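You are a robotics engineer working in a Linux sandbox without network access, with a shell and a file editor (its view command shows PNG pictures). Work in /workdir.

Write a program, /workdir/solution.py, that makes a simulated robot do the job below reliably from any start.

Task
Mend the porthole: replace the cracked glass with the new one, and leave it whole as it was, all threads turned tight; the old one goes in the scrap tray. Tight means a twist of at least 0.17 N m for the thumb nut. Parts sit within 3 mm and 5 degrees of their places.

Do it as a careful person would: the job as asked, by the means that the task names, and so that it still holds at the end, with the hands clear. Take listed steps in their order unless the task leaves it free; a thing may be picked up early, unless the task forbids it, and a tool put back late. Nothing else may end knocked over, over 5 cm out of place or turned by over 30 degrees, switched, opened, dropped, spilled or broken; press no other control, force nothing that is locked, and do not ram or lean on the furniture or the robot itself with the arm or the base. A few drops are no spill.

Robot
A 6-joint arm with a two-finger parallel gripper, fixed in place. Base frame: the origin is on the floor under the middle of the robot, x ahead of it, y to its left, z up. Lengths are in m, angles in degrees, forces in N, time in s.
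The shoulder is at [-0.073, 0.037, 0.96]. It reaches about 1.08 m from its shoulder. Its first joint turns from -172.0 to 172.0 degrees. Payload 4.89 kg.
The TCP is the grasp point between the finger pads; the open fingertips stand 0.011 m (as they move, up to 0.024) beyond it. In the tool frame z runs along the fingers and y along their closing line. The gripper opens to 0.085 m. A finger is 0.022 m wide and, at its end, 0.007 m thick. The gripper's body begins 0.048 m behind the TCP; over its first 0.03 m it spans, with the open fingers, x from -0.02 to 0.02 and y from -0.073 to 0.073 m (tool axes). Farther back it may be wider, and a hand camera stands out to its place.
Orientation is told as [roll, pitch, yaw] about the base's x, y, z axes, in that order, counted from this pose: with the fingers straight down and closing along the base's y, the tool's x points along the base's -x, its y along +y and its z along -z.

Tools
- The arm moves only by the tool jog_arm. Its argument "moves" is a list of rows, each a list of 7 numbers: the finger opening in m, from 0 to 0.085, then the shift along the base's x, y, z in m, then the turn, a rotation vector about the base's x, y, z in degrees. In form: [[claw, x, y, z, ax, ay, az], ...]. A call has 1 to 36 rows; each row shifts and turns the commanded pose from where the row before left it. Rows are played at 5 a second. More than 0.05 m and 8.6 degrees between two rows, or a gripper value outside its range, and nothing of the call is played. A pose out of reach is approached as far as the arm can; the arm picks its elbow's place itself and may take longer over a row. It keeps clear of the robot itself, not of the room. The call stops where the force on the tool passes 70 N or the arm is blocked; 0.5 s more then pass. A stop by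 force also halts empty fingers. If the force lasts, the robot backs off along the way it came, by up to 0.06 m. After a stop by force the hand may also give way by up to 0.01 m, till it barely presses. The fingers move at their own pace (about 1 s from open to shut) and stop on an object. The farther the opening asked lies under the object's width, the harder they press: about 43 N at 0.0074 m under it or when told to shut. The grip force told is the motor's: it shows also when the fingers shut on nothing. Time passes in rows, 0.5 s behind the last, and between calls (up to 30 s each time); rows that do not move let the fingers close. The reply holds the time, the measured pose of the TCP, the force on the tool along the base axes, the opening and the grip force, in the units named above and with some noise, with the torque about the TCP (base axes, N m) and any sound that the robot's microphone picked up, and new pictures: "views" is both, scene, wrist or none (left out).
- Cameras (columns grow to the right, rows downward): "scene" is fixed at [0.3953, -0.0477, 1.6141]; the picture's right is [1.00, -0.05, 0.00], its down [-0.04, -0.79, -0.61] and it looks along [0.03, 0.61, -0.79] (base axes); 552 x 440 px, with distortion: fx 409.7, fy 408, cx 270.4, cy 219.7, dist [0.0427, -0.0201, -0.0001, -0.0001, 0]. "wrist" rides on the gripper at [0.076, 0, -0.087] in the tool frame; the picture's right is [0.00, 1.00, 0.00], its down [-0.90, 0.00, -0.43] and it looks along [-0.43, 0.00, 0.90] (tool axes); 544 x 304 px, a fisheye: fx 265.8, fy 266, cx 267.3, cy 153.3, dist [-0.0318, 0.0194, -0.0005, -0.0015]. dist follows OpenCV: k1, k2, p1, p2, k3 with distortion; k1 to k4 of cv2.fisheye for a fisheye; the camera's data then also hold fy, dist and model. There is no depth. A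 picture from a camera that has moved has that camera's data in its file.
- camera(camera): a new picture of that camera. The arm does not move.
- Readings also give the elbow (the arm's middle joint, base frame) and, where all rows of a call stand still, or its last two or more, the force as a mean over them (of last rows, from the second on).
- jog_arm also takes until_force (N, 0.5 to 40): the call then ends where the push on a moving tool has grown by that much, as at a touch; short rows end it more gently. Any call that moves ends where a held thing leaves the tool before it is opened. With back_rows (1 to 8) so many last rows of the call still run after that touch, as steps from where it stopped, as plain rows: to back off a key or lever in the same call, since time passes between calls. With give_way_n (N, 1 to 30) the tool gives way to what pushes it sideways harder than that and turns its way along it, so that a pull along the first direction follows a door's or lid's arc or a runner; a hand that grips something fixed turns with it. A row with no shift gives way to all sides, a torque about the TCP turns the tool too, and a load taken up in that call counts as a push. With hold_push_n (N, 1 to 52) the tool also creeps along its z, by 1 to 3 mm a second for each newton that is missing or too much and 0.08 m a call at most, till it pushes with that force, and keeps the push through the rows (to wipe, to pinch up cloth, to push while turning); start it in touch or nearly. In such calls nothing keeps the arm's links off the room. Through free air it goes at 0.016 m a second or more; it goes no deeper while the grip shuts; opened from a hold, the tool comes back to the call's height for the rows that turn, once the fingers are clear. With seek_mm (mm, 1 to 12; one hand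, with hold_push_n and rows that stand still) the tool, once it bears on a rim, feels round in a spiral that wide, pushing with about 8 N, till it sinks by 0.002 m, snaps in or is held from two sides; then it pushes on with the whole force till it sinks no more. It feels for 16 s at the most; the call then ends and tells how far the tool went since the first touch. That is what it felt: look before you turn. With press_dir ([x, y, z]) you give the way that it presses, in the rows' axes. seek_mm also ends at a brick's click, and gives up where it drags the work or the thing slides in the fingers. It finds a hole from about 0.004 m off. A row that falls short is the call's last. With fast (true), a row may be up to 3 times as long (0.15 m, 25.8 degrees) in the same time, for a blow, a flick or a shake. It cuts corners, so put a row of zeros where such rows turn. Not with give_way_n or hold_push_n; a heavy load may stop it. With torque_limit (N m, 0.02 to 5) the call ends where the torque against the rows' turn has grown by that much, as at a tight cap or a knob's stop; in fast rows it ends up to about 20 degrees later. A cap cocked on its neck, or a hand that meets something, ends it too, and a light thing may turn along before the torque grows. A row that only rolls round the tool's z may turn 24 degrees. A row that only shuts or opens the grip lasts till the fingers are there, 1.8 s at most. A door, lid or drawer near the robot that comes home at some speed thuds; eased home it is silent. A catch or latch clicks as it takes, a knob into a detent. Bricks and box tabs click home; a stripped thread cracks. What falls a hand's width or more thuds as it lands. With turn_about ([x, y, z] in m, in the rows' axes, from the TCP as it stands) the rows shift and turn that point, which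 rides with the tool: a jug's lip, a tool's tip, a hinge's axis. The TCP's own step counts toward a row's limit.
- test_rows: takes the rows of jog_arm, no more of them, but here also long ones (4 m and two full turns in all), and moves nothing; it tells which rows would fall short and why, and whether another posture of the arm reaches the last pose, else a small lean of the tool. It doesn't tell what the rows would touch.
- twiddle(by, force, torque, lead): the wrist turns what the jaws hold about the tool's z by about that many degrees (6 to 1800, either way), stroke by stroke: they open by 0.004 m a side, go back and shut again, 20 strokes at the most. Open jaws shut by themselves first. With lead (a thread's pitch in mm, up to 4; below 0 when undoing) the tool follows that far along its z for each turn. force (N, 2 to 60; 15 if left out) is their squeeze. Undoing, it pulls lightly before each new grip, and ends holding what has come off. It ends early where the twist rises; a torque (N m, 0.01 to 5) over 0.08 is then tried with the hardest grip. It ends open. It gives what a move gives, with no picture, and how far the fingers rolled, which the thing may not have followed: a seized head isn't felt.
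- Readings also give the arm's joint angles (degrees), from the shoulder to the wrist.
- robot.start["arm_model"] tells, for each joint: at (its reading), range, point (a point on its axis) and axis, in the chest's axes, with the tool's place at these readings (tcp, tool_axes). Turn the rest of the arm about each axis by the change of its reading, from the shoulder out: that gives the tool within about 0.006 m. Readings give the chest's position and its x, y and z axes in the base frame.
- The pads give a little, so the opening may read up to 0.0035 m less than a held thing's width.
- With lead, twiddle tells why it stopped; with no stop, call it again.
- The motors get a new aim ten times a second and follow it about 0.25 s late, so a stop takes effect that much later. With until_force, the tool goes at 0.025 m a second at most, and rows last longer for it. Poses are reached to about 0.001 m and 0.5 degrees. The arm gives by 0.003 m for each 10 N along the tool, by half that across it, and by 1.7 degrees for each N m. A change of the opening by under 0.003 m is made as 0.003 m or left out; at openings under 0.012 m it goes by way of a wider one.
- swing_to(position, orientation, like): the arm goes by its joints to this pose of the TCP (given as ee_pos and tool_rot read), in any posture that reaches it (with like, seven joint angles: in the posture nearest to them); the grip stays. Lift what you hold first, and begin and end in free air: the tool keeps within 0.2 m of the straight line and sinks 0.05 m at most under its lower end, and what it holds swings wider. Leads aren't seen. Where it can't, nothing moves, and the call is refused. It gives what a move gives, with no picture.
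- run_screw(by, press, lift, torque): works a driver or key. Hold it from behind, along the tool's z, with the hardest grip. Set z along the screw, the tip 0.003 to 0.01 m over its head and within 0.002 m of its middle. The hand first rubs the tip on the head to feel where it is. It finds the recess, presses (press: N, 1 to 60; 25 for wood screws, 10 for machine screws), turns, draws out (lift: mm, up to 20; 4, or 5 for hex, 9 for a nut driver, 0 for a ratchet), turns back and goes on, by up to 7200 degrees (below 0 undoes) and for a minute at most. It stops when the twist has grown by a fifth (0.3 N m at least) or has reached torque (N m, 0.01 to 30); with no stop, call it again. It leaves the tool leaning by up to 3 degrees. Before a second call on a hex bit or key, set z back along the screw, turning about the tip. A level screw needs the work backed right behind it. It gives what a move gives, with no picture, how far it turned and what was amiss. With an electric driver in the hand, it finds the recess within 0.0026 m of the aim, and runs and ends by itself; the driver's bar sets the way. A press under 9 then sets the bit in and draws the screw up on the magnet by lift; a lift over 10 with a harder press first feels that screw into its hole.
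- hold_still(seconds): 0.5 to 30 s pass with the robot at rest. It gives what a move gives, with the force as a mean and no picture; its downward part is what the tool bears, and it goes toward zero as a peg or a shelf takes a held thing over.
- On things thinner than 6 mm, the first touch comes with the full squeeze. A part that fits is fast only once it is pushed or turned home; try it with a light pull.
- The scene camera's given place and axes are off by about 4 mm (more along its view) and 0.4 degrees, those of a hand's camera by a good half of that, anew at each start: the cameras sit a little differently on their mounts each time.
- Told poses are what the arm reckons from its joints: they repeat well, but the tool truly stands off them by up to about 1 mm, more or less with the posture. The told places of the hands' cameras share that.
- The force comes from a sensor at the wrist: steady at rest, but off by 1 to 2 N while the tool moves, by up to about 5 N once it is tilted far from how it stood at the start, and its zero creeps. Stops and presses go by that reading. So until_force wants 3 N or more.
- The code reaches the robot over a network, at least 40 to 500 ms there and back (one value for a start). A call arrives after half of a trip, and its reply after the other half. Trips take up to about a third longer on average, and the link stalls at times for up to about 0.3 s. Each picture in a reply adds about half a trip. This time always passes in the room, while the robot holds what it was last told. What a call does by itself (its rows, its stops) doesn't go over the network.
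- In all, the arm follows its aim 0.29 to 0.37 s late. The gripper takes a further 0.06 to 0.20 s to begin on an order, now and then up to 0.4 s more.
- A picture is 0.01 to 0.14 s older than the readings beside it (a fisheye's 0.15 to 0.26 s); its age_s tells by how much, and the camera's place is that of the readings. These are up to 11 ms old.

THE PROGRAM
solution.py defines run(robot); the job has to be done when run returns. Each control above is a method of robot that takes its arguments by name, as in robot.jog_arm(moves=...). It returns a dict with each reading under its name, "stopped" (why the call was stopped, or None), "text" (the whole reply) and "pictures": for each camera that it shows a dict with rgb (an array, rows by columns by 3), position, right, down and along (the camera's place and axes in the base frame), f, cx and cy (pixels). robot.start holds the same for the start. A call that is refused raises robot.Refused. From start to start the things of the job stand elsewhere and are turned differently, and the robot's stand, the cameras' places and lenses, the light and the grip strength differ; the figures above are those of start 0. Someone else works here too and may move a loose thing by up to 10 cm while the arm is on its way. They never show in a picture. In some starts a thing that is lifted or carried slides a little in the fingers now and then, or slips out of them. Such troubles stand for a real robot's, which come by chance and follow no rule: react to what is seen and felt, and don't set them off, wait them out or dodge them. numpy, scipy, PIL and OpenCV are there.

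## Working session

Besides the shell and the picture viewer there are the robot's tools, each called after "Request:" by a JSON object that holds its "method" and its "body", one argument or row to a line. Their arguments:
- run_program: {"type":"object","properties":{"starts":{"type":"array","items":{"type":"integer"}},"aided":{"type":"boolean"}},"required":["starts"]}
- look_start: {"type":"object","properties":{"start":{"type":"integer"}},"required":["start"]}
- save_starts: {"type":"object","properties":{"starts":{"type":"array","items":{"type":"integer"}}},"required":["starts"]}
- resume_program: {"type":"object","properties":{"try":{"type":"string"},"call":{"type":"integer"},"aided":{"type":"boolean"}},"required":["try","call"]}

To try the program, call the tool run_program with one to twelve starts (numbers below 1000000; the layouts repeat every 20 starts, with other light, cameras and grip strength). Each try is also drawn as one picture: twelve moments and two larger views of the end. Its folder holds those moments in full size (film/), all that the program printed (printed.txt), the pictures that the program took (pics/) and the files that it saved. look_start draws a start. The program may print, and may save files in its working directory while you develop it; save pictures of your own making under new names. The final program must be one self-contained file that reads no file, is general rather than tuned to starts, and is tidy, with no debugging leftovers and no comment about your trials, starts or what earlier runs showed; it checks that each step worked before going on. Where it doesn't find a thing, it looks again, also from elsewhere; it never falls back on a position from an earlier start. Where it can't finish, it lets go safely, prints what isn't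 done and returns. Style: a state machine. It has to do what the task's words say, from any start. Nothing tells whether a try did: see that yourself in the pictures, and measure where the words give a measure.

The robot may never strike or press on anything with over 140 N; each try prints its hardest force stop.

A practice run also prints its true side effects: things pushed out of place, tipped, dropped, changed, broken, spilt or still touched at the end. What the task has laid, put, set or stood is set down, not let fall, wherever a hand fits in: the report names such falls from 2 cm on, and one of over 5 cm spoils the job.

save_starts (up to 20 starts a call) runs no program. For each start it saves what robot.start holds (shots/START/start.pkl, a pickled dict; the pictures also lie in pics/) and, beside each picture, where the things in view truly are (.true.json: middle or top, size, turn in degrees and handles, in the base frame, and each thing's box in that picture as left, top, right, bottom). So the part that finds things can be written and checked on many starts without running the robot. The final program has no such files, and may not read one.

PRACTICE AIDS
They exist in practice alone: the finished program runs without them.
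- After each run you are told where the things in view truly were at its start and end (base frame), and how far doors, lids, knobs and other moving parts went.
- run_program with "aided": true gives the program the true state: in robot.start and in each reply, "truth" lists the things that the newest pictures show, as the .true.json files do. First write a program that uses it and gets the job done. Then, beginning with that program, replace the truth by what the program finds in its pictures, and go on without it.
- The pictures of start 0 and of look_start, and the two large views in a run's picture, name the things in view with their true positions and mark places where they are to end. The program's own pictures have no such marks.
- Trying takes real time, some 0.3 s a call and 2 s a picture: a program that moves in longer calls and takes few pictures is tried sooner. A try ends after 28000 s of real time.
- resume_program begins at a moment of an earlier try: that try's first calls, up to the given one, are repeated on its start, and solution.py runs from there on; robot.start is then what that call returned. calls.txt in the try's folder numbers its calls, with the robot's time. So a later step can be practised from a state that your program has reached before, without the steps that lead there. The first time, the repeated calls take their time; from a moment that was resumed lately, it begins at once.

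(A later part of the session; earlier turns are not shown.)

```bash
cd /workdir && cat src/f_job.py && cat hooks.py && cat x_again.py && cat build.sh
```

```text
# ---------------------------------------------------------------------------------------------
# Turning the nuts
# ---------------------------------------------------------------------------------------------
THREAD = 6.0        # turns that a nut makes from its seat to the end of the stud's thread
PITCH = 0.001
SHORT = 0.36        # turns short of their seats from which the nuts are tightened by rounds
TIGHT = 0.185       # twist in N m that a nut has to hold: what the task asks for, and a margin
FIRM = 0.26         # twist from which a nut is turned no further
KNURL = 30          # degrees from one flat of a nut's rim to the next
NOTCH = 45          # degrees from one place where a nut can bind on the guard to the next
PLAY = 30           # degrees that a nut turns freely between two such places
LOOSE_GRIP = 0.033  # opening at which the fingers swing round a nut without touching it


class Spanner:
    """Turns nuts on their studs in strokes of the wrist, and counts the turns."""

    def __init__(self, arm, bench):
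        self.arm, self.bench = arm, bench
        self.turns_out = {nut: 0.0 for nut in bench.nuts}
        self.flats = {nut: 0.0 for nut in bench.nuts}   # wrist angles that meet the rims squarely
        self.idle = 0.0     # what the wrist reads as twist while the fingers touch nothing

    def hand_at(self, nut):
        """The hand's pose for turning a nut, at the present yaw."""
        place = apply(self.bench.frame.where @ nut.seat, nut.grip) + self.turns_out[nut] * PITCH * UP
        return pose(place, yaw_of(self.arm.aim))

    def go_to(self, nut, wrist):
        """Brings the open fingers round a nut, with the wrist at that angle."""
        arm = self.arm
        arm.opening = LOOSE_GRIP
        arm.move(*self.bench.travel(raised(self.hand_at(nut), 0.024)))
        arm.roll_wrist(wrist)
        if arm.feel(self.hand_at(nut), 6, 0.003):
            raise Mishap("the fingers met something on their way to the %s" % nut.name)
        self.idle += (arm.reading["wrist_torque"][2] - self.idle) / 2

    def swing_back(self, wrist):
        self.arm.opening = LOOSE_GRIP
        self.arm.play(self.arm.still() + self.arm.roll_rows(self.arm.wrist - wrist))

    def stroke(self, nut, angle, step=ROLL_STEP, **guards):
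        """Grips a nut and turns it by an angle (below 0 tightens). Tells whether torque ended that."""
        arm, wrist = self.arm, self.arm.wrist
        rows = []
        if arm.opening != nut.squeeze:
            rows = arm.rows([self.hand_at(nut)], 0.004)
            arm.opening = nut.squeeze
            rows += arm.still()
        stopped = arm.play(rows + arm.roll_rows(angle, step, PITCH * angle / 360), **guards)
        if abs(arm.width - nut.width) > 0.003:
            nut.fitted = False
            raise Mishap("the %s is not on its stud" % nut.name)
        self.turns_out[nut] = float(np.clip(self.turns_out[nut] + (wrist - arm.wrist) / 360, 0, THREAD))
        return stopped

    def comes_off(self):
        """Tries the gripped nut with a light pull."""
        return not self.arm.feel(raised(self.arm.aim, 0.004), 5)

    @property
    def twist(self):
        """What the fingers exert on the nut, in the tightening sense."""
        return self.arm.reading["wrist_torque"][2] - self.idle

    def let_go(self, nut):
        self.flats[nut] = (self.arm.wrist - 15 * self.twist) % KNURL
        self.arm.set_fingers(LOOSE_GRIP)
        self.arm.move(raised(self.arm.aim, 0.024))

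    def undo(self, nut):
        """Turns a nut till it comes off; it is then in the fingers."""
        self.go_to(nut, WRIST_LIMIT)
        for _ in range(12):
            self.stroke(nut, self.arm.wrist + WRIST_LIMIT)
            if self.turns_out[nut] > THREAD - 0.8 and self.comes_off():
                self.turns_out[nut] = THREAD
                return
            self.swing_back(WRIST_LIMIT)
        raise Mishap("the %s does not come off" % nut.name)

    def catches(self, nut):
        """Gives a nut on the end of its stud the first strokes. Tells whether it then holds."""
        self.stroke(nut, self.arm.wrist - WRIST_LIMIT, torque_limit=0.2)
        return not self.comes_off()

    def run_down(self, nut):
        """Turns a nut down to a little short of its seat."""
        for _ in range(12):
            if self.is_down(nut):
                return
            self.swing_back(-WRIST_LIMIT)
            angle = min(2 * WRIST_LIMIT, 360 * (self.turns_out[nut] - SHORT))
            self.stroke(nut, -angle, torque_limit=0.3)
        raise Mishap("the %s is stuck on its thread" % nut.name)

    def is_down(self, nut):
        return self.turns_out[nut] < SHORT + 0.03

    def strain(self, nut, angle, limit=np.inf):
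        """Turns a nut by an angle in small steps, or till it resists with the limit. Tells the
        greatest twist that was felt."""
        way, most = np.sign(angle), 0.0
        for _ in range(int(abs(angle) / 5)):
            self.stroke(nut, 5 * way)
            most = max(most, -way * self.twist)
            if most > limit:
                break
        return most

    def turn(self, nut, angle, limit=np.inf):
        """Goes to a nut and strains it. Tells whether it felt firm."""
        self.go_to(nut, self.flats[nut])
        most = self.strain(nut, angle, limit)
        self.let_go(nut)
        return most > FIRM

    def tighten_by_rounds(self, nuts):
        """Goes round and round the nuts, so that the parts under them are not drawn askew."""
        for _ in range(15):
            nuts = [nut for nut in nuts if not self.turn(nut, -35, FIRM + 0.04)]

    def slacken_by_rounds(self, nuts):
        for _ in range(6):
            if not sum(self.turn(nut, NOTCH + 5) for nut in nuts):
                break

    def holding(self, nut):
        """Turns a nut as hard as the fingers can, and tells the twist that it then takes to start
        it back. That counts only if the nut is firm again at the same place."""
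        self.go_to(nut, self.flats[nut] - 4 * KNURL)
        held = 0.0
        for _ in range(2):
            self.stroke(nut, -2 * KNURL)
            self.strain(nut, -35, FIRM)
            back = self.strain(nut, 10)
            if self.strain(nut, -10) > FIRM - 0.03:
                held = back
                break
        self.let_go(nut)
        return held


# ---------------------------------------------------------------------------------------------
# The job, as a state machine. Each state looks, does one step, checks it and names the next
# state. After a mishap the hand is freed, and the same state starts again from what it then sees.
# ---------------------------------------------------------------------------------------------
TIME_LIMIT = 8000
STEP_LIMIT = 250
TEST_LIMIT = 15
STEPS = ("find porthole", "find tray", "find new glass", "remove nuts", "remove guard",
         "remove bezel", "remove gasket", "scrap old glass", "fit new glass", "fit gasket",
         "fit bezel", "fit guard", "fit nuts", "tighten nuts")


def title(state):
    return state.__name__.replace("_", " ")


class Job:
    def __init__(self, robot):
        self.arm = Arm(robot)
        self.bench = Bench(self.arm)
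        self.handler = Handler(self.arm, self.bench)
        self.spanner = Spanner(self.arm, self.bench)
        self.mishaps = (Mishap, robot.Refused)
        self.to_remove = list(self.bench.nuts)
        self.held_twists = {}   # what each nut held when it was last tested
        self.tests = 0
        self.to_do = STEPS
        self.pending = None     # the last state that was entered, other than recover

    def run(self, state):
        for _ in range(STEP_LIMIT):
            if state is None or self.arm.reading["time"] > TIME_LIMIT:
                break
            if state != self.recover:
                self.pending = state
            if title(state) in STEPS:
                self.to_do = STEPS[STEPS.index(title(state)):]
            try:
                state = state()
            except self.mishaps as mishap:
                print("%s: %s" % (title(state), mishap))
                if isinstance(mishap, Dropped):
                    self.handler.part_with()
                state = self.recover
        self.finish()

    def finish(self):
        if self.to_do:
            print("Not done: " + ", ".join(self.to_do))
        else:
            print("Done: the porthole has its new glass and is tight; the old glass is in the tray.")
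        try:
            self.free_hand()
            clear = pose(pulled_in(self.arm.aim[:3, 3], 0.85), yaw_of(self.arm.aim))
            clear[2, 3] = TABLE + 0.22
            self.arm.move(*self.bench.travel(clear))
        except self.mishaps as mishap:
            print("The hand is not clear: %s" % mishap)

    def free_hand(self):
        """Ends with the fingers empty and drawn back; a part in them is set down first."""
        handler = self.handler
        if handler.held is not None:
            try:
                handler.lift()
                handler.park()
                return
            except Dropped:
                handler.part_with()
            except Mishap:
                if handler.held is not None:
                    self.arm.feel(raised(self.arm.aim, -0.1), 4)
        if handler.held is not None or self.arm.aim[2, 3] < TABLE + HOVER + 0.02:
            handler.release()

    def put_aside(self, part):
        """One step towards having a part lie flat beside the frame. Tells whether it does."""
        self.bench.look_at(part)
        if self.bench.lies_aside(part):
            return True
        if not part.fitted:
            self.bench.shun(part)
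        if isinstance(part, Nut) and part.fitted:
            self.spanner.undo(part)
            self.handler.held, self.handler.grip, part.fitted = part, pose(-np.array(part.grip)), False
            self.handler.lift()
        else:
            self.handler.take(part)
        self.handler.park()
        return False

    def fit(self, part, tolerance):
        """Takes a part that has just been looked at, and sets it on its seat."""
        self.handler.take(part)
        if self.handler.insert(part.seat, tolerance, yaw_of(self.bench.frame.where)) < -0.002:
            raise Mishap("the %s finds nothing to rest on" % part.name)
        self.handler.release()
        if not self.bench.sits_right(part):
            raise Mishap("the %s does not sit right" % part.name)

    def by_binding(self):
        """The nuts, from the one that bears most at the last place where it binds short of tight."""
        return sorted(self.held_twists, key=lambda nut: -(self.held_twists[nut] % TIGHT))

    # -- States ----------------------------------------------------------------------------------
    def recover(self):
        self.free_hand()
        if self.bench.surveys:
            self.bench.check(self.bench.frame)
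        return self.pending

    def find_porthole(self):
        self.bench.discover()
        self.bench.calibrate()
        return self.find_tray

    def find_tray(self):
        self.bench.survey()
        if self.bench.tray.where is None:
            raise Mishap("the scrap tray is not to be found")
        return self.find_new_glass

    def find_new_glass(self):
        self.bench.locate(self.bench.new_glass)
        return self.remove_nuts

    def remove_nuts(self):
        if self.put_aside(self.to_remove[0]):
            self.to_remove.pop(0)
        return self.remove_nuts if self.to_remove else self.remove_guard

    def remove_guard(self):
        if self.bench.guard.fitted:
            self.bench.survey()
        return self.remove_bezel if self.put_aside(self.bench.guard) else self.remove_guard

    def remove_bezel(self):
        if not self.put_aside(self.bench.bezel):
            return self.remove_bezel
        self.bench.gasket.fitted = False
        if not self.bench.gasket_clings():
            return self.remove_gasket
        self.bench.gasket.where = None
        return self.scrap_old_glass

    def remove_gasket(self):
        return self.scrap_old_glass if self.put_aside(self.bench.gasket) else self.remove_gasket

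    def scrap_old_glass(self):
        bench, handler = self.bench, self.handler
        glass, tray = bench.old_glass, bench.tray
        bench.check(tray)
        bench.look_at(glass)
        inside = np.linalg.inv(tray.where) @ glass.where
        if np.all(np.abs(inside[:3, 3]) < (0.04, 0.045, 0.012)):
            glass.holder, glass.seat, glass.fitted = tray, inside, True
            return self.fit_new_glass
        handler.take(glass)
        middle = tray.where[:3, 3] + tray.floor * UP
        options = [(50 * inward + abs(pitch) / 8,
                    handler.resting(middle - polar(inward, yaw), yaw, pitch))
                   for yaw in yaw_of(tray.where) + np.arange(0, 360, 90)
                   for inward in (0, 0.012, 0.022) for pitch in (0, -8, -15)]
        handler.set_down(handler.choose(options, glass))
        return self.scrap_old_glass

    def fit_new_glass(self):
        self.bench.look_at(self.bench.new_glass)
        self.fit(self.bench.new_glass, 0.0022)
        return self.fit_bezel if self.bench.gasket.where is None else self.fit_gasket

    def fit_gasket(self):
        bench, gasket = self.bench, self.bench.gasket
        bench.look_at(gasket)
        if apart(gasket.where, bench.frame.where @ gasket.seat) > 0.005 or not bench.sits_right(gasket):
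            self.fit(gasket, 0.0037)
        return self.fit_bezel

    def fit_bezel(self):
        bench = self.bench
        if not self.put_aside(bench.bezel):
            return self.fit_bezel
        if bench.gasket_clings():
            bench.gasket.where = raised(bench.bezel.where, -Bezel.belly)
        elif not bench.gasket.fitted:
            return self.fit_gasket
        bench.gasket.fitted = False
        self.fit(bench.bezel, 0.003)
        bench.gasket.fitted = True
        return self.fit_guard

    def fit_guard(self):
        self.bench.look_at(self.bench.guard)
        self.fit(self.bench.guard, 0.003)
        return self.fit_nuts

    def fit_nuts(self):
        arm, bench, handler, spanner = self.arm, self.bench, self.handler, self.spanner
        nut = next((nut for nut in bench.nuts if not (nut.fitted and spanner.is_down(nut))), None)
        if nut is None:
            return self.tighten_nuts
        bench.look_at(nut)
        if nut.fitted:
            spanner.go_to(nut, -WRIST_LIMIT)
        else:
            handler.take(nut)
            if max(tilt_of(nut.where), tilt_of(handler.grip)) > 2:
                handler.park()
                return self.fit_nuts
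            start = raised(nut.seat, THREAD * PITCH)
            yaw = arm.heading(apply(bench.frame.where, start[:3, 3])) + 155
            handler.insert(start, 0.0018, yaw - (RANDOM.uniform(0, NOTCH) if self.tests else 0))
            spanner.turns_out[nut] = THREAD
        if spanner.turns_out[nut] > THREAD - 0.5 and not spanner.catches(nut):
            handler.held, handler.grip, nut.fitted = nut, pose(-np.array(nut.grip)), False
            raise Mishap("the thread of the %s did not catch" % nut.name)
        handler.held, nut.fitted = None, True
        spanner.run_down(nut)
        spanner.let_go(nut)
        bench.check(bench.frame)
        return self.fit_nuts

    def tighten_nuts(self):
        self.spanner.tighten_by_rounds(self.bench.nuts)
        return self.test_nuts

    def test_nuts(self):
        self.bench.check(self.bench.frame)
        held = self.held_twists = dict.fromkeys(self.bench.nuts, 0.0)
        for nut in 2 * list(held):
            if held[nut] <= TIGHT:
                held[nut] = self.spanner.holding(nut)
        print("The nuts hold at least %.2f, %.2f and %.2f N m." % tuple(held.values()))
        self.tests += 1
        if min(held.values()) > TIGHT:
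            self.to_do = ()
        if not self.to_do or self.tests == TEST_LIMIT:
            return None
        return self.retighten_nuts if self.tests % 3 else self.slacken_nuts

    def retighten_nuts(self):
        """A nut that feels firm but does not hold binds on the guard. It gets past that place
        while little load is on: so all are eased, and the one that binds hardest goes first."""
        spanner, held = self.spanner, self.held_twists
        order = self.by_binding()
        behind = [nut for nut in order if held[nut] <= TIGHT]
        for nut in sorted(held, key=held.get):
            spanner.turn(nut, PLAY)
        if order[-1] not in behind:
            spanner.turn(order[-1], NOTCH)
            behind.append(order[-1])
        for nut in behind:
            spanner.turn(nut, -NOTCH)
        return self.tighten_nuts

    def slacken_nuts(self):
        self.spanner.slacken_by_rounds(self.bench.nuts)
        return self.take_off_nut

    def take_off_nut(self):
        """Started anew on its thread, a nut binds at other places."""
        self.to_do = STEPS[-2:]
        return self.fit_nuts if self.put_aside(self.by_binding()[0]) else self.take_off_nut


def run(robot):
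    job = Job(robot)
    job.run(job.find_porthole)


# ---- development hooks (never part of the final program) ----
import pickle as _pk, builtins as _b, traceback as _tb, time as _t, sys as _sys
_LOG = open("log.txt", "w", buffering=1)
_NOTES = []
_ST = {"n": 0, "calls": 0, "truth": [], "t": 0, "seen": {}, "stop": None, "resume": None}
def _log(*a): _b.print(*a, file=_LOG)
def print(*a):
    _log("## t=%.0f" % _ST["t"], *a)
    _NOTES.append("%.0f " % _ST["t"] + " ".join(map(str, a))[:60])
def _f(T): return "[%.1f %.1f %.1f y%.1f t%.1f]" % (*(1000 * T[:3, 3]), yaw_of(T), tilt_of(T)) if T is not None else "None"
def _nuts():
    b = _ST["job"].bench
    if not [t for t in _ST["truth"] if t["name"] == "thumb nut"]: return
    if _ST["job"].pending is None or _ST["job"].pending.__name__ not in ("tighten_nuts", "retighten_nuts", "test_nuts", "take_off_nut"): return
    ts = [min([t for t in _ST["truth"] if t["name"] == "thumb nut"], key=lambda t: np.linalg.norm(np.array(t["centre"]) - n.where[:3, 3])) for n in b.nuts]
    _log("NUTS", ["%d z%.0f" % (t["yaw"], 1000 * t["centre"][2]) for t in ts], [round(1000 * t["centre"][2]) for t in _ST["truth"] if t["name"] in ("porthole guard", "porthole gasket")], [round(360 * x) for x in _ST["job"].spanner.turns_out.values()])
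_ST["nuts"] = _nuts
_CENTRES = np.array([[0.502, 0.466], [0.531, 0.366], [0.573, 0.47], [0.708, 0.563], [0.678, 0.577], [0.473, 0.475], [0.567, 0.465], [0.481, 0.461], [0.722, 0.415], [0.623, 0.471], [0.708, 0.461], [0.533, 0.475], [0.641, 0.427], [0.465, 0.461], [0.626, 0.568], [0.637, 0.472], [0.592, 0.374], [0.616, 0.567], [0.681, 0.416], [0.511, 0.456]])
def _layout(): return int(np.linalg.norm(_CENTRES - _ST["job"].bench.frame.where[:2, 3], axis=1).argmin())
class _Robot:
    def __init__(s, r): s.r = r; s.start = r.start; s.Refused = r.Refused; s.note(r.start)
    def note(s, o):
        for t in o.get("truth") or []:
            if t["name"] == "thumb nut" or "centre" not in t: continue
            old = _ST["seen"].get(t["name"]); _ST["seen"][t["name"]] = np.array(t["centre"])
            if old is not None and np.linalg.norm(old - t["centre"]) > 0.008 and t["name"] not in ("porthole guard", "porthole bezel", "porthole gasket", "cracked glass") and "plug" not in t["name"]: _log("JUMP", t["name"], old, t["centre"])
    def __getattr__(s, name):
        def call(**kw):
            o = getattr(s.r, name)(**kw); _ST["calls"] += 1
            if "ee_pos" in o:
                _ST["t"] = o["time"]; _ST.setdefault("tz", []).append(round(100 * o["wrist_torque"][2]))
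                g = " ".join("%s=%s" % (k, v) for k, v in kw.items() if k not in ("moves", "views"))
                _log("  c%d t=%.1f n=%d %s" % (_ST["calls"], o["time"], len(kw.get("moves", [])), g), o["ee_pos"], o["tool_rot"], "F", o["ft_force"], "Tz", o["wrist_torque"][2], "w", o["width"], o["grip_force"], "q7", o["joint angles"][6], (o["stopped"] or "")[:50], *[l for l in o["text"].split("\n") if "sound" in l or "heard" in l])
            if o.get("pictures"):
                if o.get("truth"): _ST["truth"] = o["truth"]; s.note(o); _ST["nuts"]()
                o["mount"] = _ST["job"].arm.mount
                _pk.dump(o, open("%03d.pkl" % _ST["n"], "wb")); _log("  pic", _ST["n"]); _ST["n"] += 1
            return o
        return call
_NAMES = {"cracked glass": "cracked glass", "new glass": "glass", "gasket": "porthole gasket", "bezel": "porthole bezel", "guard": "porthole guard", "frame": "porthole frame", "scrap tray": "scrap tray", "board": "porthole parts board"}
def _true(thing, T):
    c = [t for t in _ST["truth"] if t["name"] == _NAMES.get(thing.name, "thumb nut")]
    if not c or T is None: return ""
    def mid(t): return np.array(t["centre"]) - (polar(0.01175, t["yaw"] + 90) if thing.name in ("bezel", "guard") else 0)
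    t = min(c, key=lambda t: np.linalg.norm(mid(t) - T[:3, 3]))
    return "err %s tilt %s" % (np.round(1000 * (apply(T, (0, 0, t["size"][2] / 2)) - mid(t)), 1).tolist(), t["tilt"])
def _wrap(cls, name, after):
    f = getattr(cls, name)
    def g(self, *a, **k):
        r = f(self, *a, **k); _log(name.upper(), after(self, r, *a)); return r
    g.__name__ = name; setattr(cls, name, g)
_wrap(Bench, "spot", lambda s, r, th, v, c, rad: "%s r=%.2f %s %.2f %s" % (th.name, rad, _f(r[0]), r[1], _true(th, r[0])))
_wrap(Bench, "candidates", lambda s, r, p, v, c, rad: "%s r=%.2f " % (p.name, rad) + " ".join("%s %.2f" % (_f(w), a) for w, a in r[:3]))
_wrap(Bench, "locate", lambda s, r, p: "%s %s %s" % (p.name, _f(p.where), _true(p, p.where)))
_wrap(Bench, "calibrate", lambda s, r: "%s %s %s" % (np.round(s.arm.mount[:3, 3] * 1000, 1), _f(s.frame.where), _true(s.frame, s.frame.where)))
_wrap(Bench, "survey", lambda s, r: _pk.dump((s.spots[0, 0], s.bare, s.unknown), open("map%d.pk" % s.surveys, "wb")))
_wrap(Handler, "lower", lambda s, r, g, b: "%s %.1f" % (s.held.name, 1000 * r))
_wrap(Handler, "choose", lambda s, r, *a: _f(r))
def _sight(self, view, f=Handler.sight_grip):
    a = self.grip; f(self, view)
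    _log("SIGHT_GRIP", self.held.name, _f(a), _true(self.held, view.hand @ a), "->", _f(self.grip), _true(self.held, view.hand @ self.grip))
Handler.sight_grip = _sight
_wrap(Handler, "drag", lambda s, r, p: p.name)
_wrap(Bench, "changes", lambda s, r: "")
def _strain(self, nut, angle, limit=np.inf, f=Spanner.strain):
    _ST["tz"] = []; r = f(self, nut, angle, limit)
    _log("STRAIN", nut.name, angle, "idle %.2f most %.2f:" % (self.idle, r), *_ST["tz"]); return r
Spanner.strain = _strain
TIME_LIMIT = 2300
def _snapshot(job, name):
    b = job.bench; things = [b.frame, b.tray, b.board, *b.parts]
    return dict(state=name, where=[t.where for t in things], parts=[(p.fitted, p.seat, p.holder is b.tray) for p in b.parts], mount=job.arm.mount, aim=job.arm.aim, opening=job.arm.opening,
                maps=(b.spots, b.bare, b.unknown, b.surveys), turns=[job.spanner.turns_out[n] for n in b.nuts], left=len(job.to_remove))
def _restore(job, d):
    b = job.bench
    for t, w in zip([b.frame, b.tray, b.board, *b.parts], d["where"]): t.where = w
    for p, (f, s, h) in zip(b.parts, d["parts"]): p.fitted, p.seat, p.holder = f, s, b.tray if h else b.frame
    job.arm.mount, job.arm.aim, job.arm.opening = d["mount"], d["aim"], d["opening"]
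    b.spots, b.bare, b.unknown, b.surveys = d["maps"]
    for n, t in zip(b.nuts, d["turns"]): job.spanner.turns_out[n] = t
    job.to_remove = job.to_remove[3 - d["left"]:]
    return getattr(job, d["state"])
def _state(name):
    f = getattr(Job, name)
    def g(self):
        _log("== STATE", name, "t=%.0f call %d" % (_ST["t"], _ST["calls"]))
        if name != "recover" and _ST["calls"]: _pk.dump(_snapshot(self, name), open("state%d.pk" % _ST["calls"], "wb"))
        if name == _ST["stop"]: return None
        return f(self)
    g.__name__ = name; setattr(Job, name, g)
for _n in [n for n in vars(Job) if n.startswith(("find_", "remove_", "scrap_", "fit_", "tighten_", "retighten_", "test_", "slacken_", "take_off", "recover"))]: _state(_n)
def run(robot):
    if _ST["resume"]: robot.start["pictures"] = _pk.load(open(_ST["resume"].rsplit("/", 1)[0] + "/001.pkl", "rb"))["pictures"]
    job = _ST["job"] = Job(_Robot(robot))
    try: job.run(_restore(job, _pk.load(open(_ST["resume"], "rb"))) if _ST["resume"] else job.find_porthole)
    except Exception: _log(_tb.format_exc()); _NOTES.append(_tb.format_exc()[-400:])
    _b.print("cpu %.0f" % _t.process_time(), len(_NOTES), "notes;", _NOTES[-1])

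def _te(self, f=Job.test_nuts):
    r = f(self)
    if r is None and _ST["t"] < 1550:
        print("AGAIN"); self.tests = 3; return self.slacken_nuts
    return r
_te.__name__ = "test_nuts"; Job.test_nuts = _te
TIME_LIMIT = 2250
cd /workdir; cat src/*.py > prog.py; cat prog.py hooks.py $1 > solution.py; python3 -c "import ast;ast.parse(open('solution.py').read())"; python3 -m pyflakes prog.py 2>/dev/null; wc -l prog.py
```

```bash
cd /workdir && cat src/c_arm.py src/e_hand.py
```

```text
# ---------------------------------------------------------------------------------------------
# The arm
# ---------------------------------------------------------------------------------------------
WIDE = 0.085
WRIST_LIMIT = 166
ROLL_STEP = 23.8


class Mishap(Exception):
    """A step went wrong in a way that a new attempt may put right."""


class Dropped(Mishap):
    """The held part left the fingers."""


class Cramped(Mishap):
    """There is no room for the hand."""


class OutOfReach(Mishap):
    """The arm went only as far as it could."""


def raised(matrix, height):
    return pose((0, 0, height)) @ matrix


def bearing(place):
    return np.degrees(np.arctan2(place[1], place[0]))


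def between(start, end, turn, count):
    """Poses that lead in equal steps from start to end while turning so far about the upright."""
    leans = [Rotation.from_matrix((matrix @ pose(yaw=-yaw_of(matrix)))[:3, :3]).as_rotvec()
             for matrix in (start, end)]
    return [nudged(pose(start[:3, 3] + (end - start)[:3, 3] * part, yaw_of(start) + turn * part),
                   np.r_[0, 0, 0, leans[0] + (leans[1] - leans[0]) * part])
            for part in np.arange(1, count + 1) / count]


def hand_points(opening):
    """Points that fill the fingers, the gripper's body and its camera, in the hand's axes."""
    body = [box((-0.02, 0.02), (-0.073, 0.073), (0.048, 0.078)),
            box((-0.04, 0.04), (-0.06, 0.06), (0.078, 0.14)),
            box((-0.06, 0.06), (-0.06, 0.06), (0.14, 0.3)),
            box((-0.1, -0.04), (-0.03, 0.03), (0.075, 0.11))]
    points = []
    for block in finger_blocks(opening) + body:
        shares = box(*[np.linspace(0, 1, count) for count in (6, 6, 6)])
        weights = np.abs(1 - shares[:, None] - box((0, 1), (0, 1), (0, 1))).prod(-1)
        points.append(weights @ block)
    return np.vstack(points)


class Arm:
    """Moves the hand, and keeps track of its aim, the pose that was last commanded."""

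    def __init__(self, robot):
        self.robot = robot
        self.reading = robot.start
        self.opening = WIDE
        self.aim = self.hand
        self.mount = np.linalg.inv(self.hand) @ told_camera(self.reading["pictures"]["wrist"])

    @property
    def hand(self):
        return pose(self.reading["ee_pos"], *self.reading["tool_rot"][::-1])

    @property
    def wrist(self):
        return self.reading["joint angles"][6]

    @property
    def width(self):
        return self.reading["width"]

    def heading(self, place):
        """The yaw at which the wrist is in the middle of its range when the hand is at a place."""
        return self.reading["joint angles"][0] + wrap(bearing(place) - bearing(self.reading["ee_pos"]))

    def turn_to(self, goal):
        """The turn about the upright that reaches a pose within the wrist's range."""
        now = self.reading["joint angles"][0] - self.wrist
        now += wrap(yaw_of(self.aim) - now)
        middle = self.heading(goal[:3, 3])
        return middle + wrap(yaw_of(goal) - middle) - now

    def rows(self, goals, step, swing=8.3):
        start, turned, path = self.aim, 0.0, [self.aim]
        for goal in goals:
            turn = self.turn_to(goal) - turned
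            lean = np.degrees(np.linalg.norm(goal[:3, 2] - start[:3, 2]))
            count = max(np.linalg.norm((goal - start)[:3, 3]) / step, (abs(turn) + 1.2 * lean) / swing)
            path += between(start, goal, turn, max(1, int(np.ceil(count))))
            start, turned = goal, turned + turn
        path = np.array(path)
        shifts = np.diff(np.round(path[:, :3, 3], 4), axis=0)
        turns = Rotation.from_matrix(path[1:, :3, :3] @ path[:-1, :3, :3].transpose(0, 2, 1))
        return np.c_[np.full(len(shifts), self.opening), shifts, turns.as_rotvec(degrees=True)].tolist()

    def still(self, count=1):
        return [[self.opening, 0, 0, 0, 0, 0, 0]] * count

    def play(self, rows, views="none", **guards):
        """Plays rows, and tells whether a guard on force or torque ended them early."""
        for first in range(0, len(rows), 36):
            last = first + 36 >= len(rows)
            self.reading = self.robot.jog_arm(moves=rows[first:first + 36],
                                              views=views if last else "none", **guards)
            stopped = self.reading["stopped"]
            short = "out of reach" in self.reading["text"]
            for row in rows[first:first + 36]:
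                self.aim = nudged(self.aim, np.r_[row[1:4], np.radians(row[4:])])
            if stopped or short:
                self.aim = self.hand
            if stopped and "left the tool" in stopped:
                raise Dropped("the held part slipped out of the fingers")
            if short:
                raise OutOfReach("a move fell short: out of reach")
            if stopped and (not guards or "blocked" in stopped):
                raise Mishap("a move fell short: " + stopped)
            if stopped:
                return True
        return False

    def trim_aim(self):
        """In free air, what lasts of the gap between aim and hand is an error of the aim."""
        turn = Rotation.from_matrix(self.hand[:3, :3] @ self.aim[:3, :3].T).as_rotvec()
        gap = np.r_[(self.hand - self.aim)[:3, 3], turn]
        self.aim = nudged(self.aim, gap * (1 if np.linalg.norm(gap[:3]) > 0.0015 else 0.3))

    def move(self, *goals, step=0.04):
        self.play(self.rows(goals, step))
        self.trim_aim()

    def feel(self, goal, force, step=0.002):
        """Moves slowly, and tells whether something resisted with that force on the way."""
        return self.play(self.rows([goal], step), until_force=force)

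    def reaches(self, *goals):
        rows = self.rows(goals, 0.3, 30)
        return "fall short" not in self.robot.test_rows(moves=rows)["text"]

    def set_fingers(self, opening):
        self.opening = opening
        self.play(self.still())

    def roll_rows(self, angle, step=ROLL_STEP, rise=0.0):
        count = max(1, int(np.ceil(abs(angle) / step)))
        rises = np.diff(np.round(np.linspace(0, rise, count + 1), 4))
        return [[self.opening, 0, 0, float(up), 0, 0, angle / count] for up in rises]

    def roll_wrist(self, angle):
        """Turns the upright hand on the spot till the wrist joint stands at that angle."""
        self.play(self.roll_rows(self.wrist - angle))

    def look(self, *goals):
        """The wrist camera's view after the hand has come to rest at the last of the goals."""
        self.play((self.rows(goals, 0.04) if goals else []) + self.still(2), views="wrist")
        self.trim_aim()
        return View(self.reading["pictures"]["wrist"], self.hand, self.mount, self.width)


# ---------------------------------------------------------------------------------------------
# Handling the parts
# ---------------------------------------------------------------------------------------------
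GAP = 0.007             # how far a carried part keeps above what is under it
BACK_OFF = 0.032        # from how far the fingers come straight at a part, and how far they draw back
DRAG = 0.025            # how far a part is drawn when the fingers have no room round it
NUT_LEAN = (-25, 65)    # how far the hand can be pitched near the table, for its camera and body


def lean_of(grip):
    """By how much a part is pitched in the hand."""
    return np.degrees(np.arctan2(grip[0, 2], grip[2, 2]))


def stretch(hand):
    """How far from the robot the wrist is at a pose of the hand."""
    return np.linalg.norm(apply(hand, 0.24 * UP)[:2])


def righting_pitch(grip):
    """The hand's pitch that stands the held part upright, or else on its rim, and the tilt left."""
    for rest in (0, 90, -90):
        wanted = wrap(rest - lean_of(grip))
        pitch = np.clip(wanted, *NUT_LEAN)
        if abs(wanted - pitch) <= 12:
            return pitch, abs(rest)
    return 0.0, 180


class Handler:
    """Takes, carries and sets down one part at a time."""

    def __init__(self, arm, bench):
        self.arm, self.bench = arm, bench
        self.held = None
        self.grip = None        # pose of the held part in the hand

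    def surroundings(self, part):
        """The relief without the part, and without what may cling to it."""
        return self.bench.relief(part, self.bench.gasket if part is self.bench.bezel else None)

    def choose(self, options, part, margin=0.004, openings=None):
        """Of (cost, hand pose) pairs, the pose that is cheapest, clear of things and in reach.
        Failed attempts at the part bring in an element of chance."""
        relief = self.surroundings(part)
        points = np.vstack([hand_points(gap) for gap in openings or (part.opening, part.width)])
        ranked = []
        for cost, hand in options:
            twist = abs(wrap(yaw_of(hand) - self.arm.heading(hand[:3, 3])))
            filled = apply(hand, points)
            clearance = min(relief.clearance(filled),
                            self.bench.headroom(filled[points[:, 2] > 0.045]).min())
            if twist < (WRIST_LIMIT if tilt_of(hand) < 25 else 125) and clearance > -0.001:
                cost += (twist / 150) ** 2 + 400 * max(0.0, margin - clearance)
                ranked.append((cost + part.attempts * RANDOM.random(), hand))
        hands = [hand for _, hand in sorted(ranked, key=lambda entry: entry[0])]
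        for _ in range(12):
            if not hands:
                break
            hand = hands.pop(0)
            if self.arm.reaches(hovering(hand @ pose(BACK_OFF * UP)), hand):
                return hand
            hands = [other for other in hands if stretch(other) < max(stretch(hand) - 0.005, 0.9)]
        raise Cramped("the hand finds no room for the %s" % part.name)

    def grasps(self, part):
        """The ways to take a loose part, with their costs. Of a leaning part, the level width is
        the easiest to get at. An upright nut is taken aslant only for want of room or reach."""
        options = []
        if isinstance(part, Nut):
            options = [(cost + 6, hand) for cost, hand in self.tumbled_grasps(part)]
            if tilt_of(part.where) > 1:
                return options
        facing = yaw_of(part.where if part.folds else self.bench.frame.where)
        for spin in range(0, 360, 120 if part.folds else 15):
            for flip in (0, 180):
                hand = part.where @ pose(yaw=spin) @ pose(part.grip, flip)
                cost = abs(wrap(yaw_of(hand) - facing)) / 200 + 8 * abs(hand[2, 1])
                options += [(cost, hand), (cost + 3, hand @ pose(0.003 * UP))]
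        return options

    @staticmethod
    def tumbled_grasps(nut):
        """The ways to take a nut across its rim. Those are cheapest from which it can be set down
        nearest to upright; the others only serve to bring it into the open."""
        options = []
        for spin in range(0, 360, 15):
            closing = (nut.where @ pose(yaw=spin))[:3, 1]
            if abs(closing[2]) > 0.55:
                continue
            level = pose(apply(nut.where, nut.waist * UP), bearing(closing) - 90, 0,
                         np.degrees(np.arcsin(closing[2])))
            for pitch in (-15, 0, 15, 30, 45, 60):
                for depth in (0.019, 0.0215, 0.024):
                    hand = level @ pose(pitch=pitch) @ pose(depth * UP)
                    grip = np.linalg.inv(hand) @ nut.where
                    back, rest = righting_pitch(grip)
                    left = abs(wrap(lean_of(grip) + back)) - rest
                    options.append((rest / 20 + (tilt_of(hand) + abs(back)) / 100
                                    + abs(left) / 20 + 60 * depth, hand))
        return options

    def take(self, part):
        """Takes a part that has just been looked at. Where that cannot be done, or keeps failing,
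        it is given more room for the next attempt."""
        try:
            if part.attempts % 3 == 2 and not part.fitted:
                raise Cramped("the %s cannot be taken where it lies" % part.name)
            self.grasp(part)
        except Cramped:
            self.make_room(part)
            raise
        finally:
            part.attempts += 1

    def make_room(self, part):
        """By turns, draws the part towards the open or puts a loose neighbour elsewhere."""
        near = [other for other in self.bench.parts
                if other is not part and not other.fitted and other.where is not None
                and apart(other.where, part.where) < other.radius + part.radius + 0.008]
        if near and part.attempts % 2:
            other = near[RANDOM.integers(len(near))]
            self.bench.locate(other)
            self.grasp(other)
            self.park()
        else:
            self.drag(part)

    def grasp(self, part):
        """Closes the fingers on a part, and lifts it."""
        arm = self.arm
        hand = part.where @ pose(part.grip) if part.fitted else self.choose(
            self.grasps(part), part, 0.002 if isinstance(part, Nut) else 0.004)
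        arm.opening, part.fitted = part.opening, False
        arm.move(*self.bench.travel(hand @ pose(BACK_OFF * UP)))
        if arm.feel(hand, 6, 0.003) and np.linalg.norm((hand - arm.hand)[:3, 3]) > 0.0037:
            raise Mishap("the fingers met something on their way to the %s" % part.name)
        grip = np.linalg.inv(arm.hand) @ part.where
        aside = apply(grip, part.waist * UP)[1]
        grip[1, 3] += np.sign(aside) * part.grip[1] - aside
        arm.set_fingers(part.squeeze)
        if not -0.0045 < arm.width - part.width < 0.002:
            raise Mishap("the fingers did not close on the %s" % part.name)
        self.held, self.grip = part, grip
        self.lift()

    def drag(self, part):
        """Draws a part towards the open, with the shut fingertips pressing lightly on its top."""
        arm, relief = self.arm, self.surroundings(part)
        corners = apply(part.where, part.corners)
        top = corners[corners[:, 2] > corners[:, 2].max() - 0.002].mean(0)

        def crowding(way):
            ahead = corners + np.linspace(0.2, 1, 5)[:, None, None] * polar(DRAG, way)
            heights = relief.height(ahead)
            return np.maximum(heights - ahead[..., 2], 0).mean() + 0.1 * heights.mean()

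        way = min(RANDOM.uniform(0, 360, 12), key=crowding)
        options = [(100 * shift, pose(top + polar(shift, way, finger_reach(0)), yaw))
                   for shift in (0, 0.004, 0.008) for yaw in range(0, 360, 20)]
        hand = self.choose(options, part, 0.002, (0.0,))
        arm.opening = 0.0
        arm.move(*self.bench.travel(raised(hand, 0.012)))
        if arm.feel(raised(hand, -0.006), 4, 0.001):
            arm.feel(pose(polar(DRAG, way)) @ arm.aim, 7, 0.003)
        arm.move(raised(arm.aim, 0.02))

    def clear_height(self, hand, relief):
        """The height of the hand, at that place and turn, at which it and its part are clear."""
        part, where = self.held, hand @ self.grip
        corners = apply(where, part.corners) - part.belly * UP
        points = apply(hand, hand_points(part.width + 0.01))
        ground = relief.highest(apply(where, part.waist * UP), part.radius + 0.008)
        rise = max(ground - corners[:, 2].min(), -relief.clearance(points),
                   -self.bench.headroom(np.vstack([corners, points])).min())
        return hand[2, 3] + rise + GAP

    def lift(self):
        """Raises the held part clear of what it rested on, or off the studs."""
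        arm, part = self.arm, self.held
        rise = self.clear_height(arm.aim, self.surroundings(part)) - arm.aim[2, 3]
        if arm.feel(raised(arm.aim, max(rise, GAP)), 9, 0.003):
            self.release()
            raise Mishap("the %s does not come free" % part.name)

    def carry(self, goal):
        """Carries the held part low over the things on the table, till it is just above the goal."""
        arm, relief = self.arm, self.surroundings(self.held)
        turn, lean = arm.turn_to(goal), abs(tilt_of(goal) - tilt_of(arm.aim))
        count = int(max(apart(arm.aim, goal) / 0.012, (abs(turn) + lean) / 7)) + 1
        path = [arm.aim, *between(arm.aim, goal, turn, count)]
        heights = np.pad([self.clear_height(hand, relief) for hand in path], 1, "edge")
        heights = np.max([heights[:-2], heights[1:-1], heights[2:]], axis=0)
        path = [raised(hand, height - hand[2, 3]) for hand, height in zip(path, heights)]
        if arm.play(arm.rows(path, 0.016), until_force=7 + lean / 20):
            raise Mishap("the %s met something on its way" % self.held.name)
        arm.trim_aim()
        self.check_held()

    def check_held(self):
        if self.arm.width < self.held.width - 0.0045:
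            raise Dropped("the %s is no longer between the fingers" % self.held.name)

    def lower(self, goal, beyond):
        """Lowers the held part till it bears on something. Tells how far above the goal that is."""
        self.arm.feel(raised(goal, -beyond), 4, 0.0015)
        self.check_held()
        return self.arm.hand[2, 3] - goal[2, 3]

    def part_with(self):
        """Notes that the held part is out of the hand, somewhere near where it was held."""
        if self.held is not None:
            self.held.where = self.arm.hand @ self.grip
        self.held = None

    def release(self):
        """Opens the fingers a little and draws them straight back, as far as the arm reaches."""
        arm = self.arm
        opening = min(WIDE, arm.width + 0.012) if self.held is None else self.held.opening
        self.part_with()
        arm.set_fingers(opening)
        with contextlib.suppress(OutOfReach):
            arm.move(arm.aim @ pose(BACK_OFF * UP), step=0.015)

    def resting(self, place, yaw, pitch):
        """The hand's pose at which the held part, or else a fingertip, rests on the level of a place."""
        part, hand = self.held, pose(yaw=yaw, pitch=pitch)
        where = hand @ self.grip
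        fingers = apply(hand, np.vstack(finger_blocks(part.width)))
        hand[:2, 3] = place[:2] - apply(where, part.waist * UP)[:2]
        hand[2, 3] = place[2] - min(apply(where, part.corners)[:, 2].min(), fingers[:, 2].min())
        return hand

    def set_down(self, goal):
        self.carry(goal)
        self.lower(goal, 0.006)
        self.held.attempts = 0
        self.release()

    def park(self):
        """Sets the held part down on the bare table, upright if one turn of the hand can do that."""
        arm, part = self.arm, self.held
        part.where = arm.hand @ self.grip
        pitch, rest = righting_pitch(self.grip)
        spots = self.bench.free_spots(part, max(part.radius + 0.018, 0.034))
        spots = spots[:120:8] if abs(pitch) < 30 else spots[::1 + len(spots) // 40]
        relief, points = self.surroundings(part), hand_points(part.opening)
        options = []
        for spot in spots:
            for turn in range(-180, 180, 20):
                yaw = yaw_of(arm.aim) + turn
                hand, opposite = (self.resting(spot, yaw + half, pitch) for half in (0, 180))
                twist = abs(wrap(yaw - arm.heading(spot)))
                if rest and (abs(twist - 90) > 25 or relief.clearance(apply(opposite, points)) < 0):
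                    continue
                options.append((8 * apart(hand, arm.aim) + abs(turn) / 250, hand))
        self.set_down(self.choose(options, part, 0.001))

    def sight_grip(self, view):
        """Measures how the part sits in the fingers, in which it may have slid."""
        part, own = self.held, [view.in_hand()]
        near = refine(part.marks, self.grip, own, GRIPPED / 4)
        freedom = GRIPPED * ((1, 1, 0.05, 1, 0.05, 1) if isinstance(part, Nut) else 1)
        far = search(part.marks, scattered(self.grip[None], 3000, 1.5 * freedom), own, freedom)[0]
        self.grip = (far if far[1] > near[1] + 0.18 else near)[0]

    def seat_hand(self, seat, yaw):
        """The hand's pose that brings the held part to a seat; at that yaw if the part is round."""
        if self.held.folds:
            return seat @ np.linalg.inv(self.grip)
        hand = pose(yaw=yaw, pitch=-lean_of(self.grip))
        hand[:3, 3] = seat[:3, 3] - (hand @ self.grip)[:3, 3]
        return hand

    def insert(self, seat, tolerance, yaw):
        """Brings the held part to a seat, given in the frame's axes, and lowers it home. Tells
        how far above the seat it came to rest."""
        arm, frame, part = self.arm, self.bench.frame, self.held
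        goal = self.seat_hand(frame.where @ seat, yaw)
        for _ in range(3):
            self.carry(goal)
            view, before = arm.look(), goal
            self.sight_grip(view)
            if not self.bench.follow(frame, [view], least=0.002):
                raise Mishap("the frame is not where it was")
            goal = self.seat_hand(frame.where @ seat, yaw)
            if np.abs(goal - before)[:3, 3].max() < 0.003:
                break
        above = arm.aim[2, 3] - goal[2, 3]
        for shift in [np.zeros(3)] + [polar(0.0013, angle) for angle in (0, 180, 60, 240, 120, 300)]:
            aim = pose(shift) @ goal
            arm.move(raised(aim, above), step=0.004)
            height = self.lower(aim, 0.005)
            if height < tolerance:
                part.attempts = 0
                return height
            above = height + 0.003
            arm.move(raised(arm.aim, 0.003), step=0.004)
        raise Mishap("the %s does not go home" % part.name)
```

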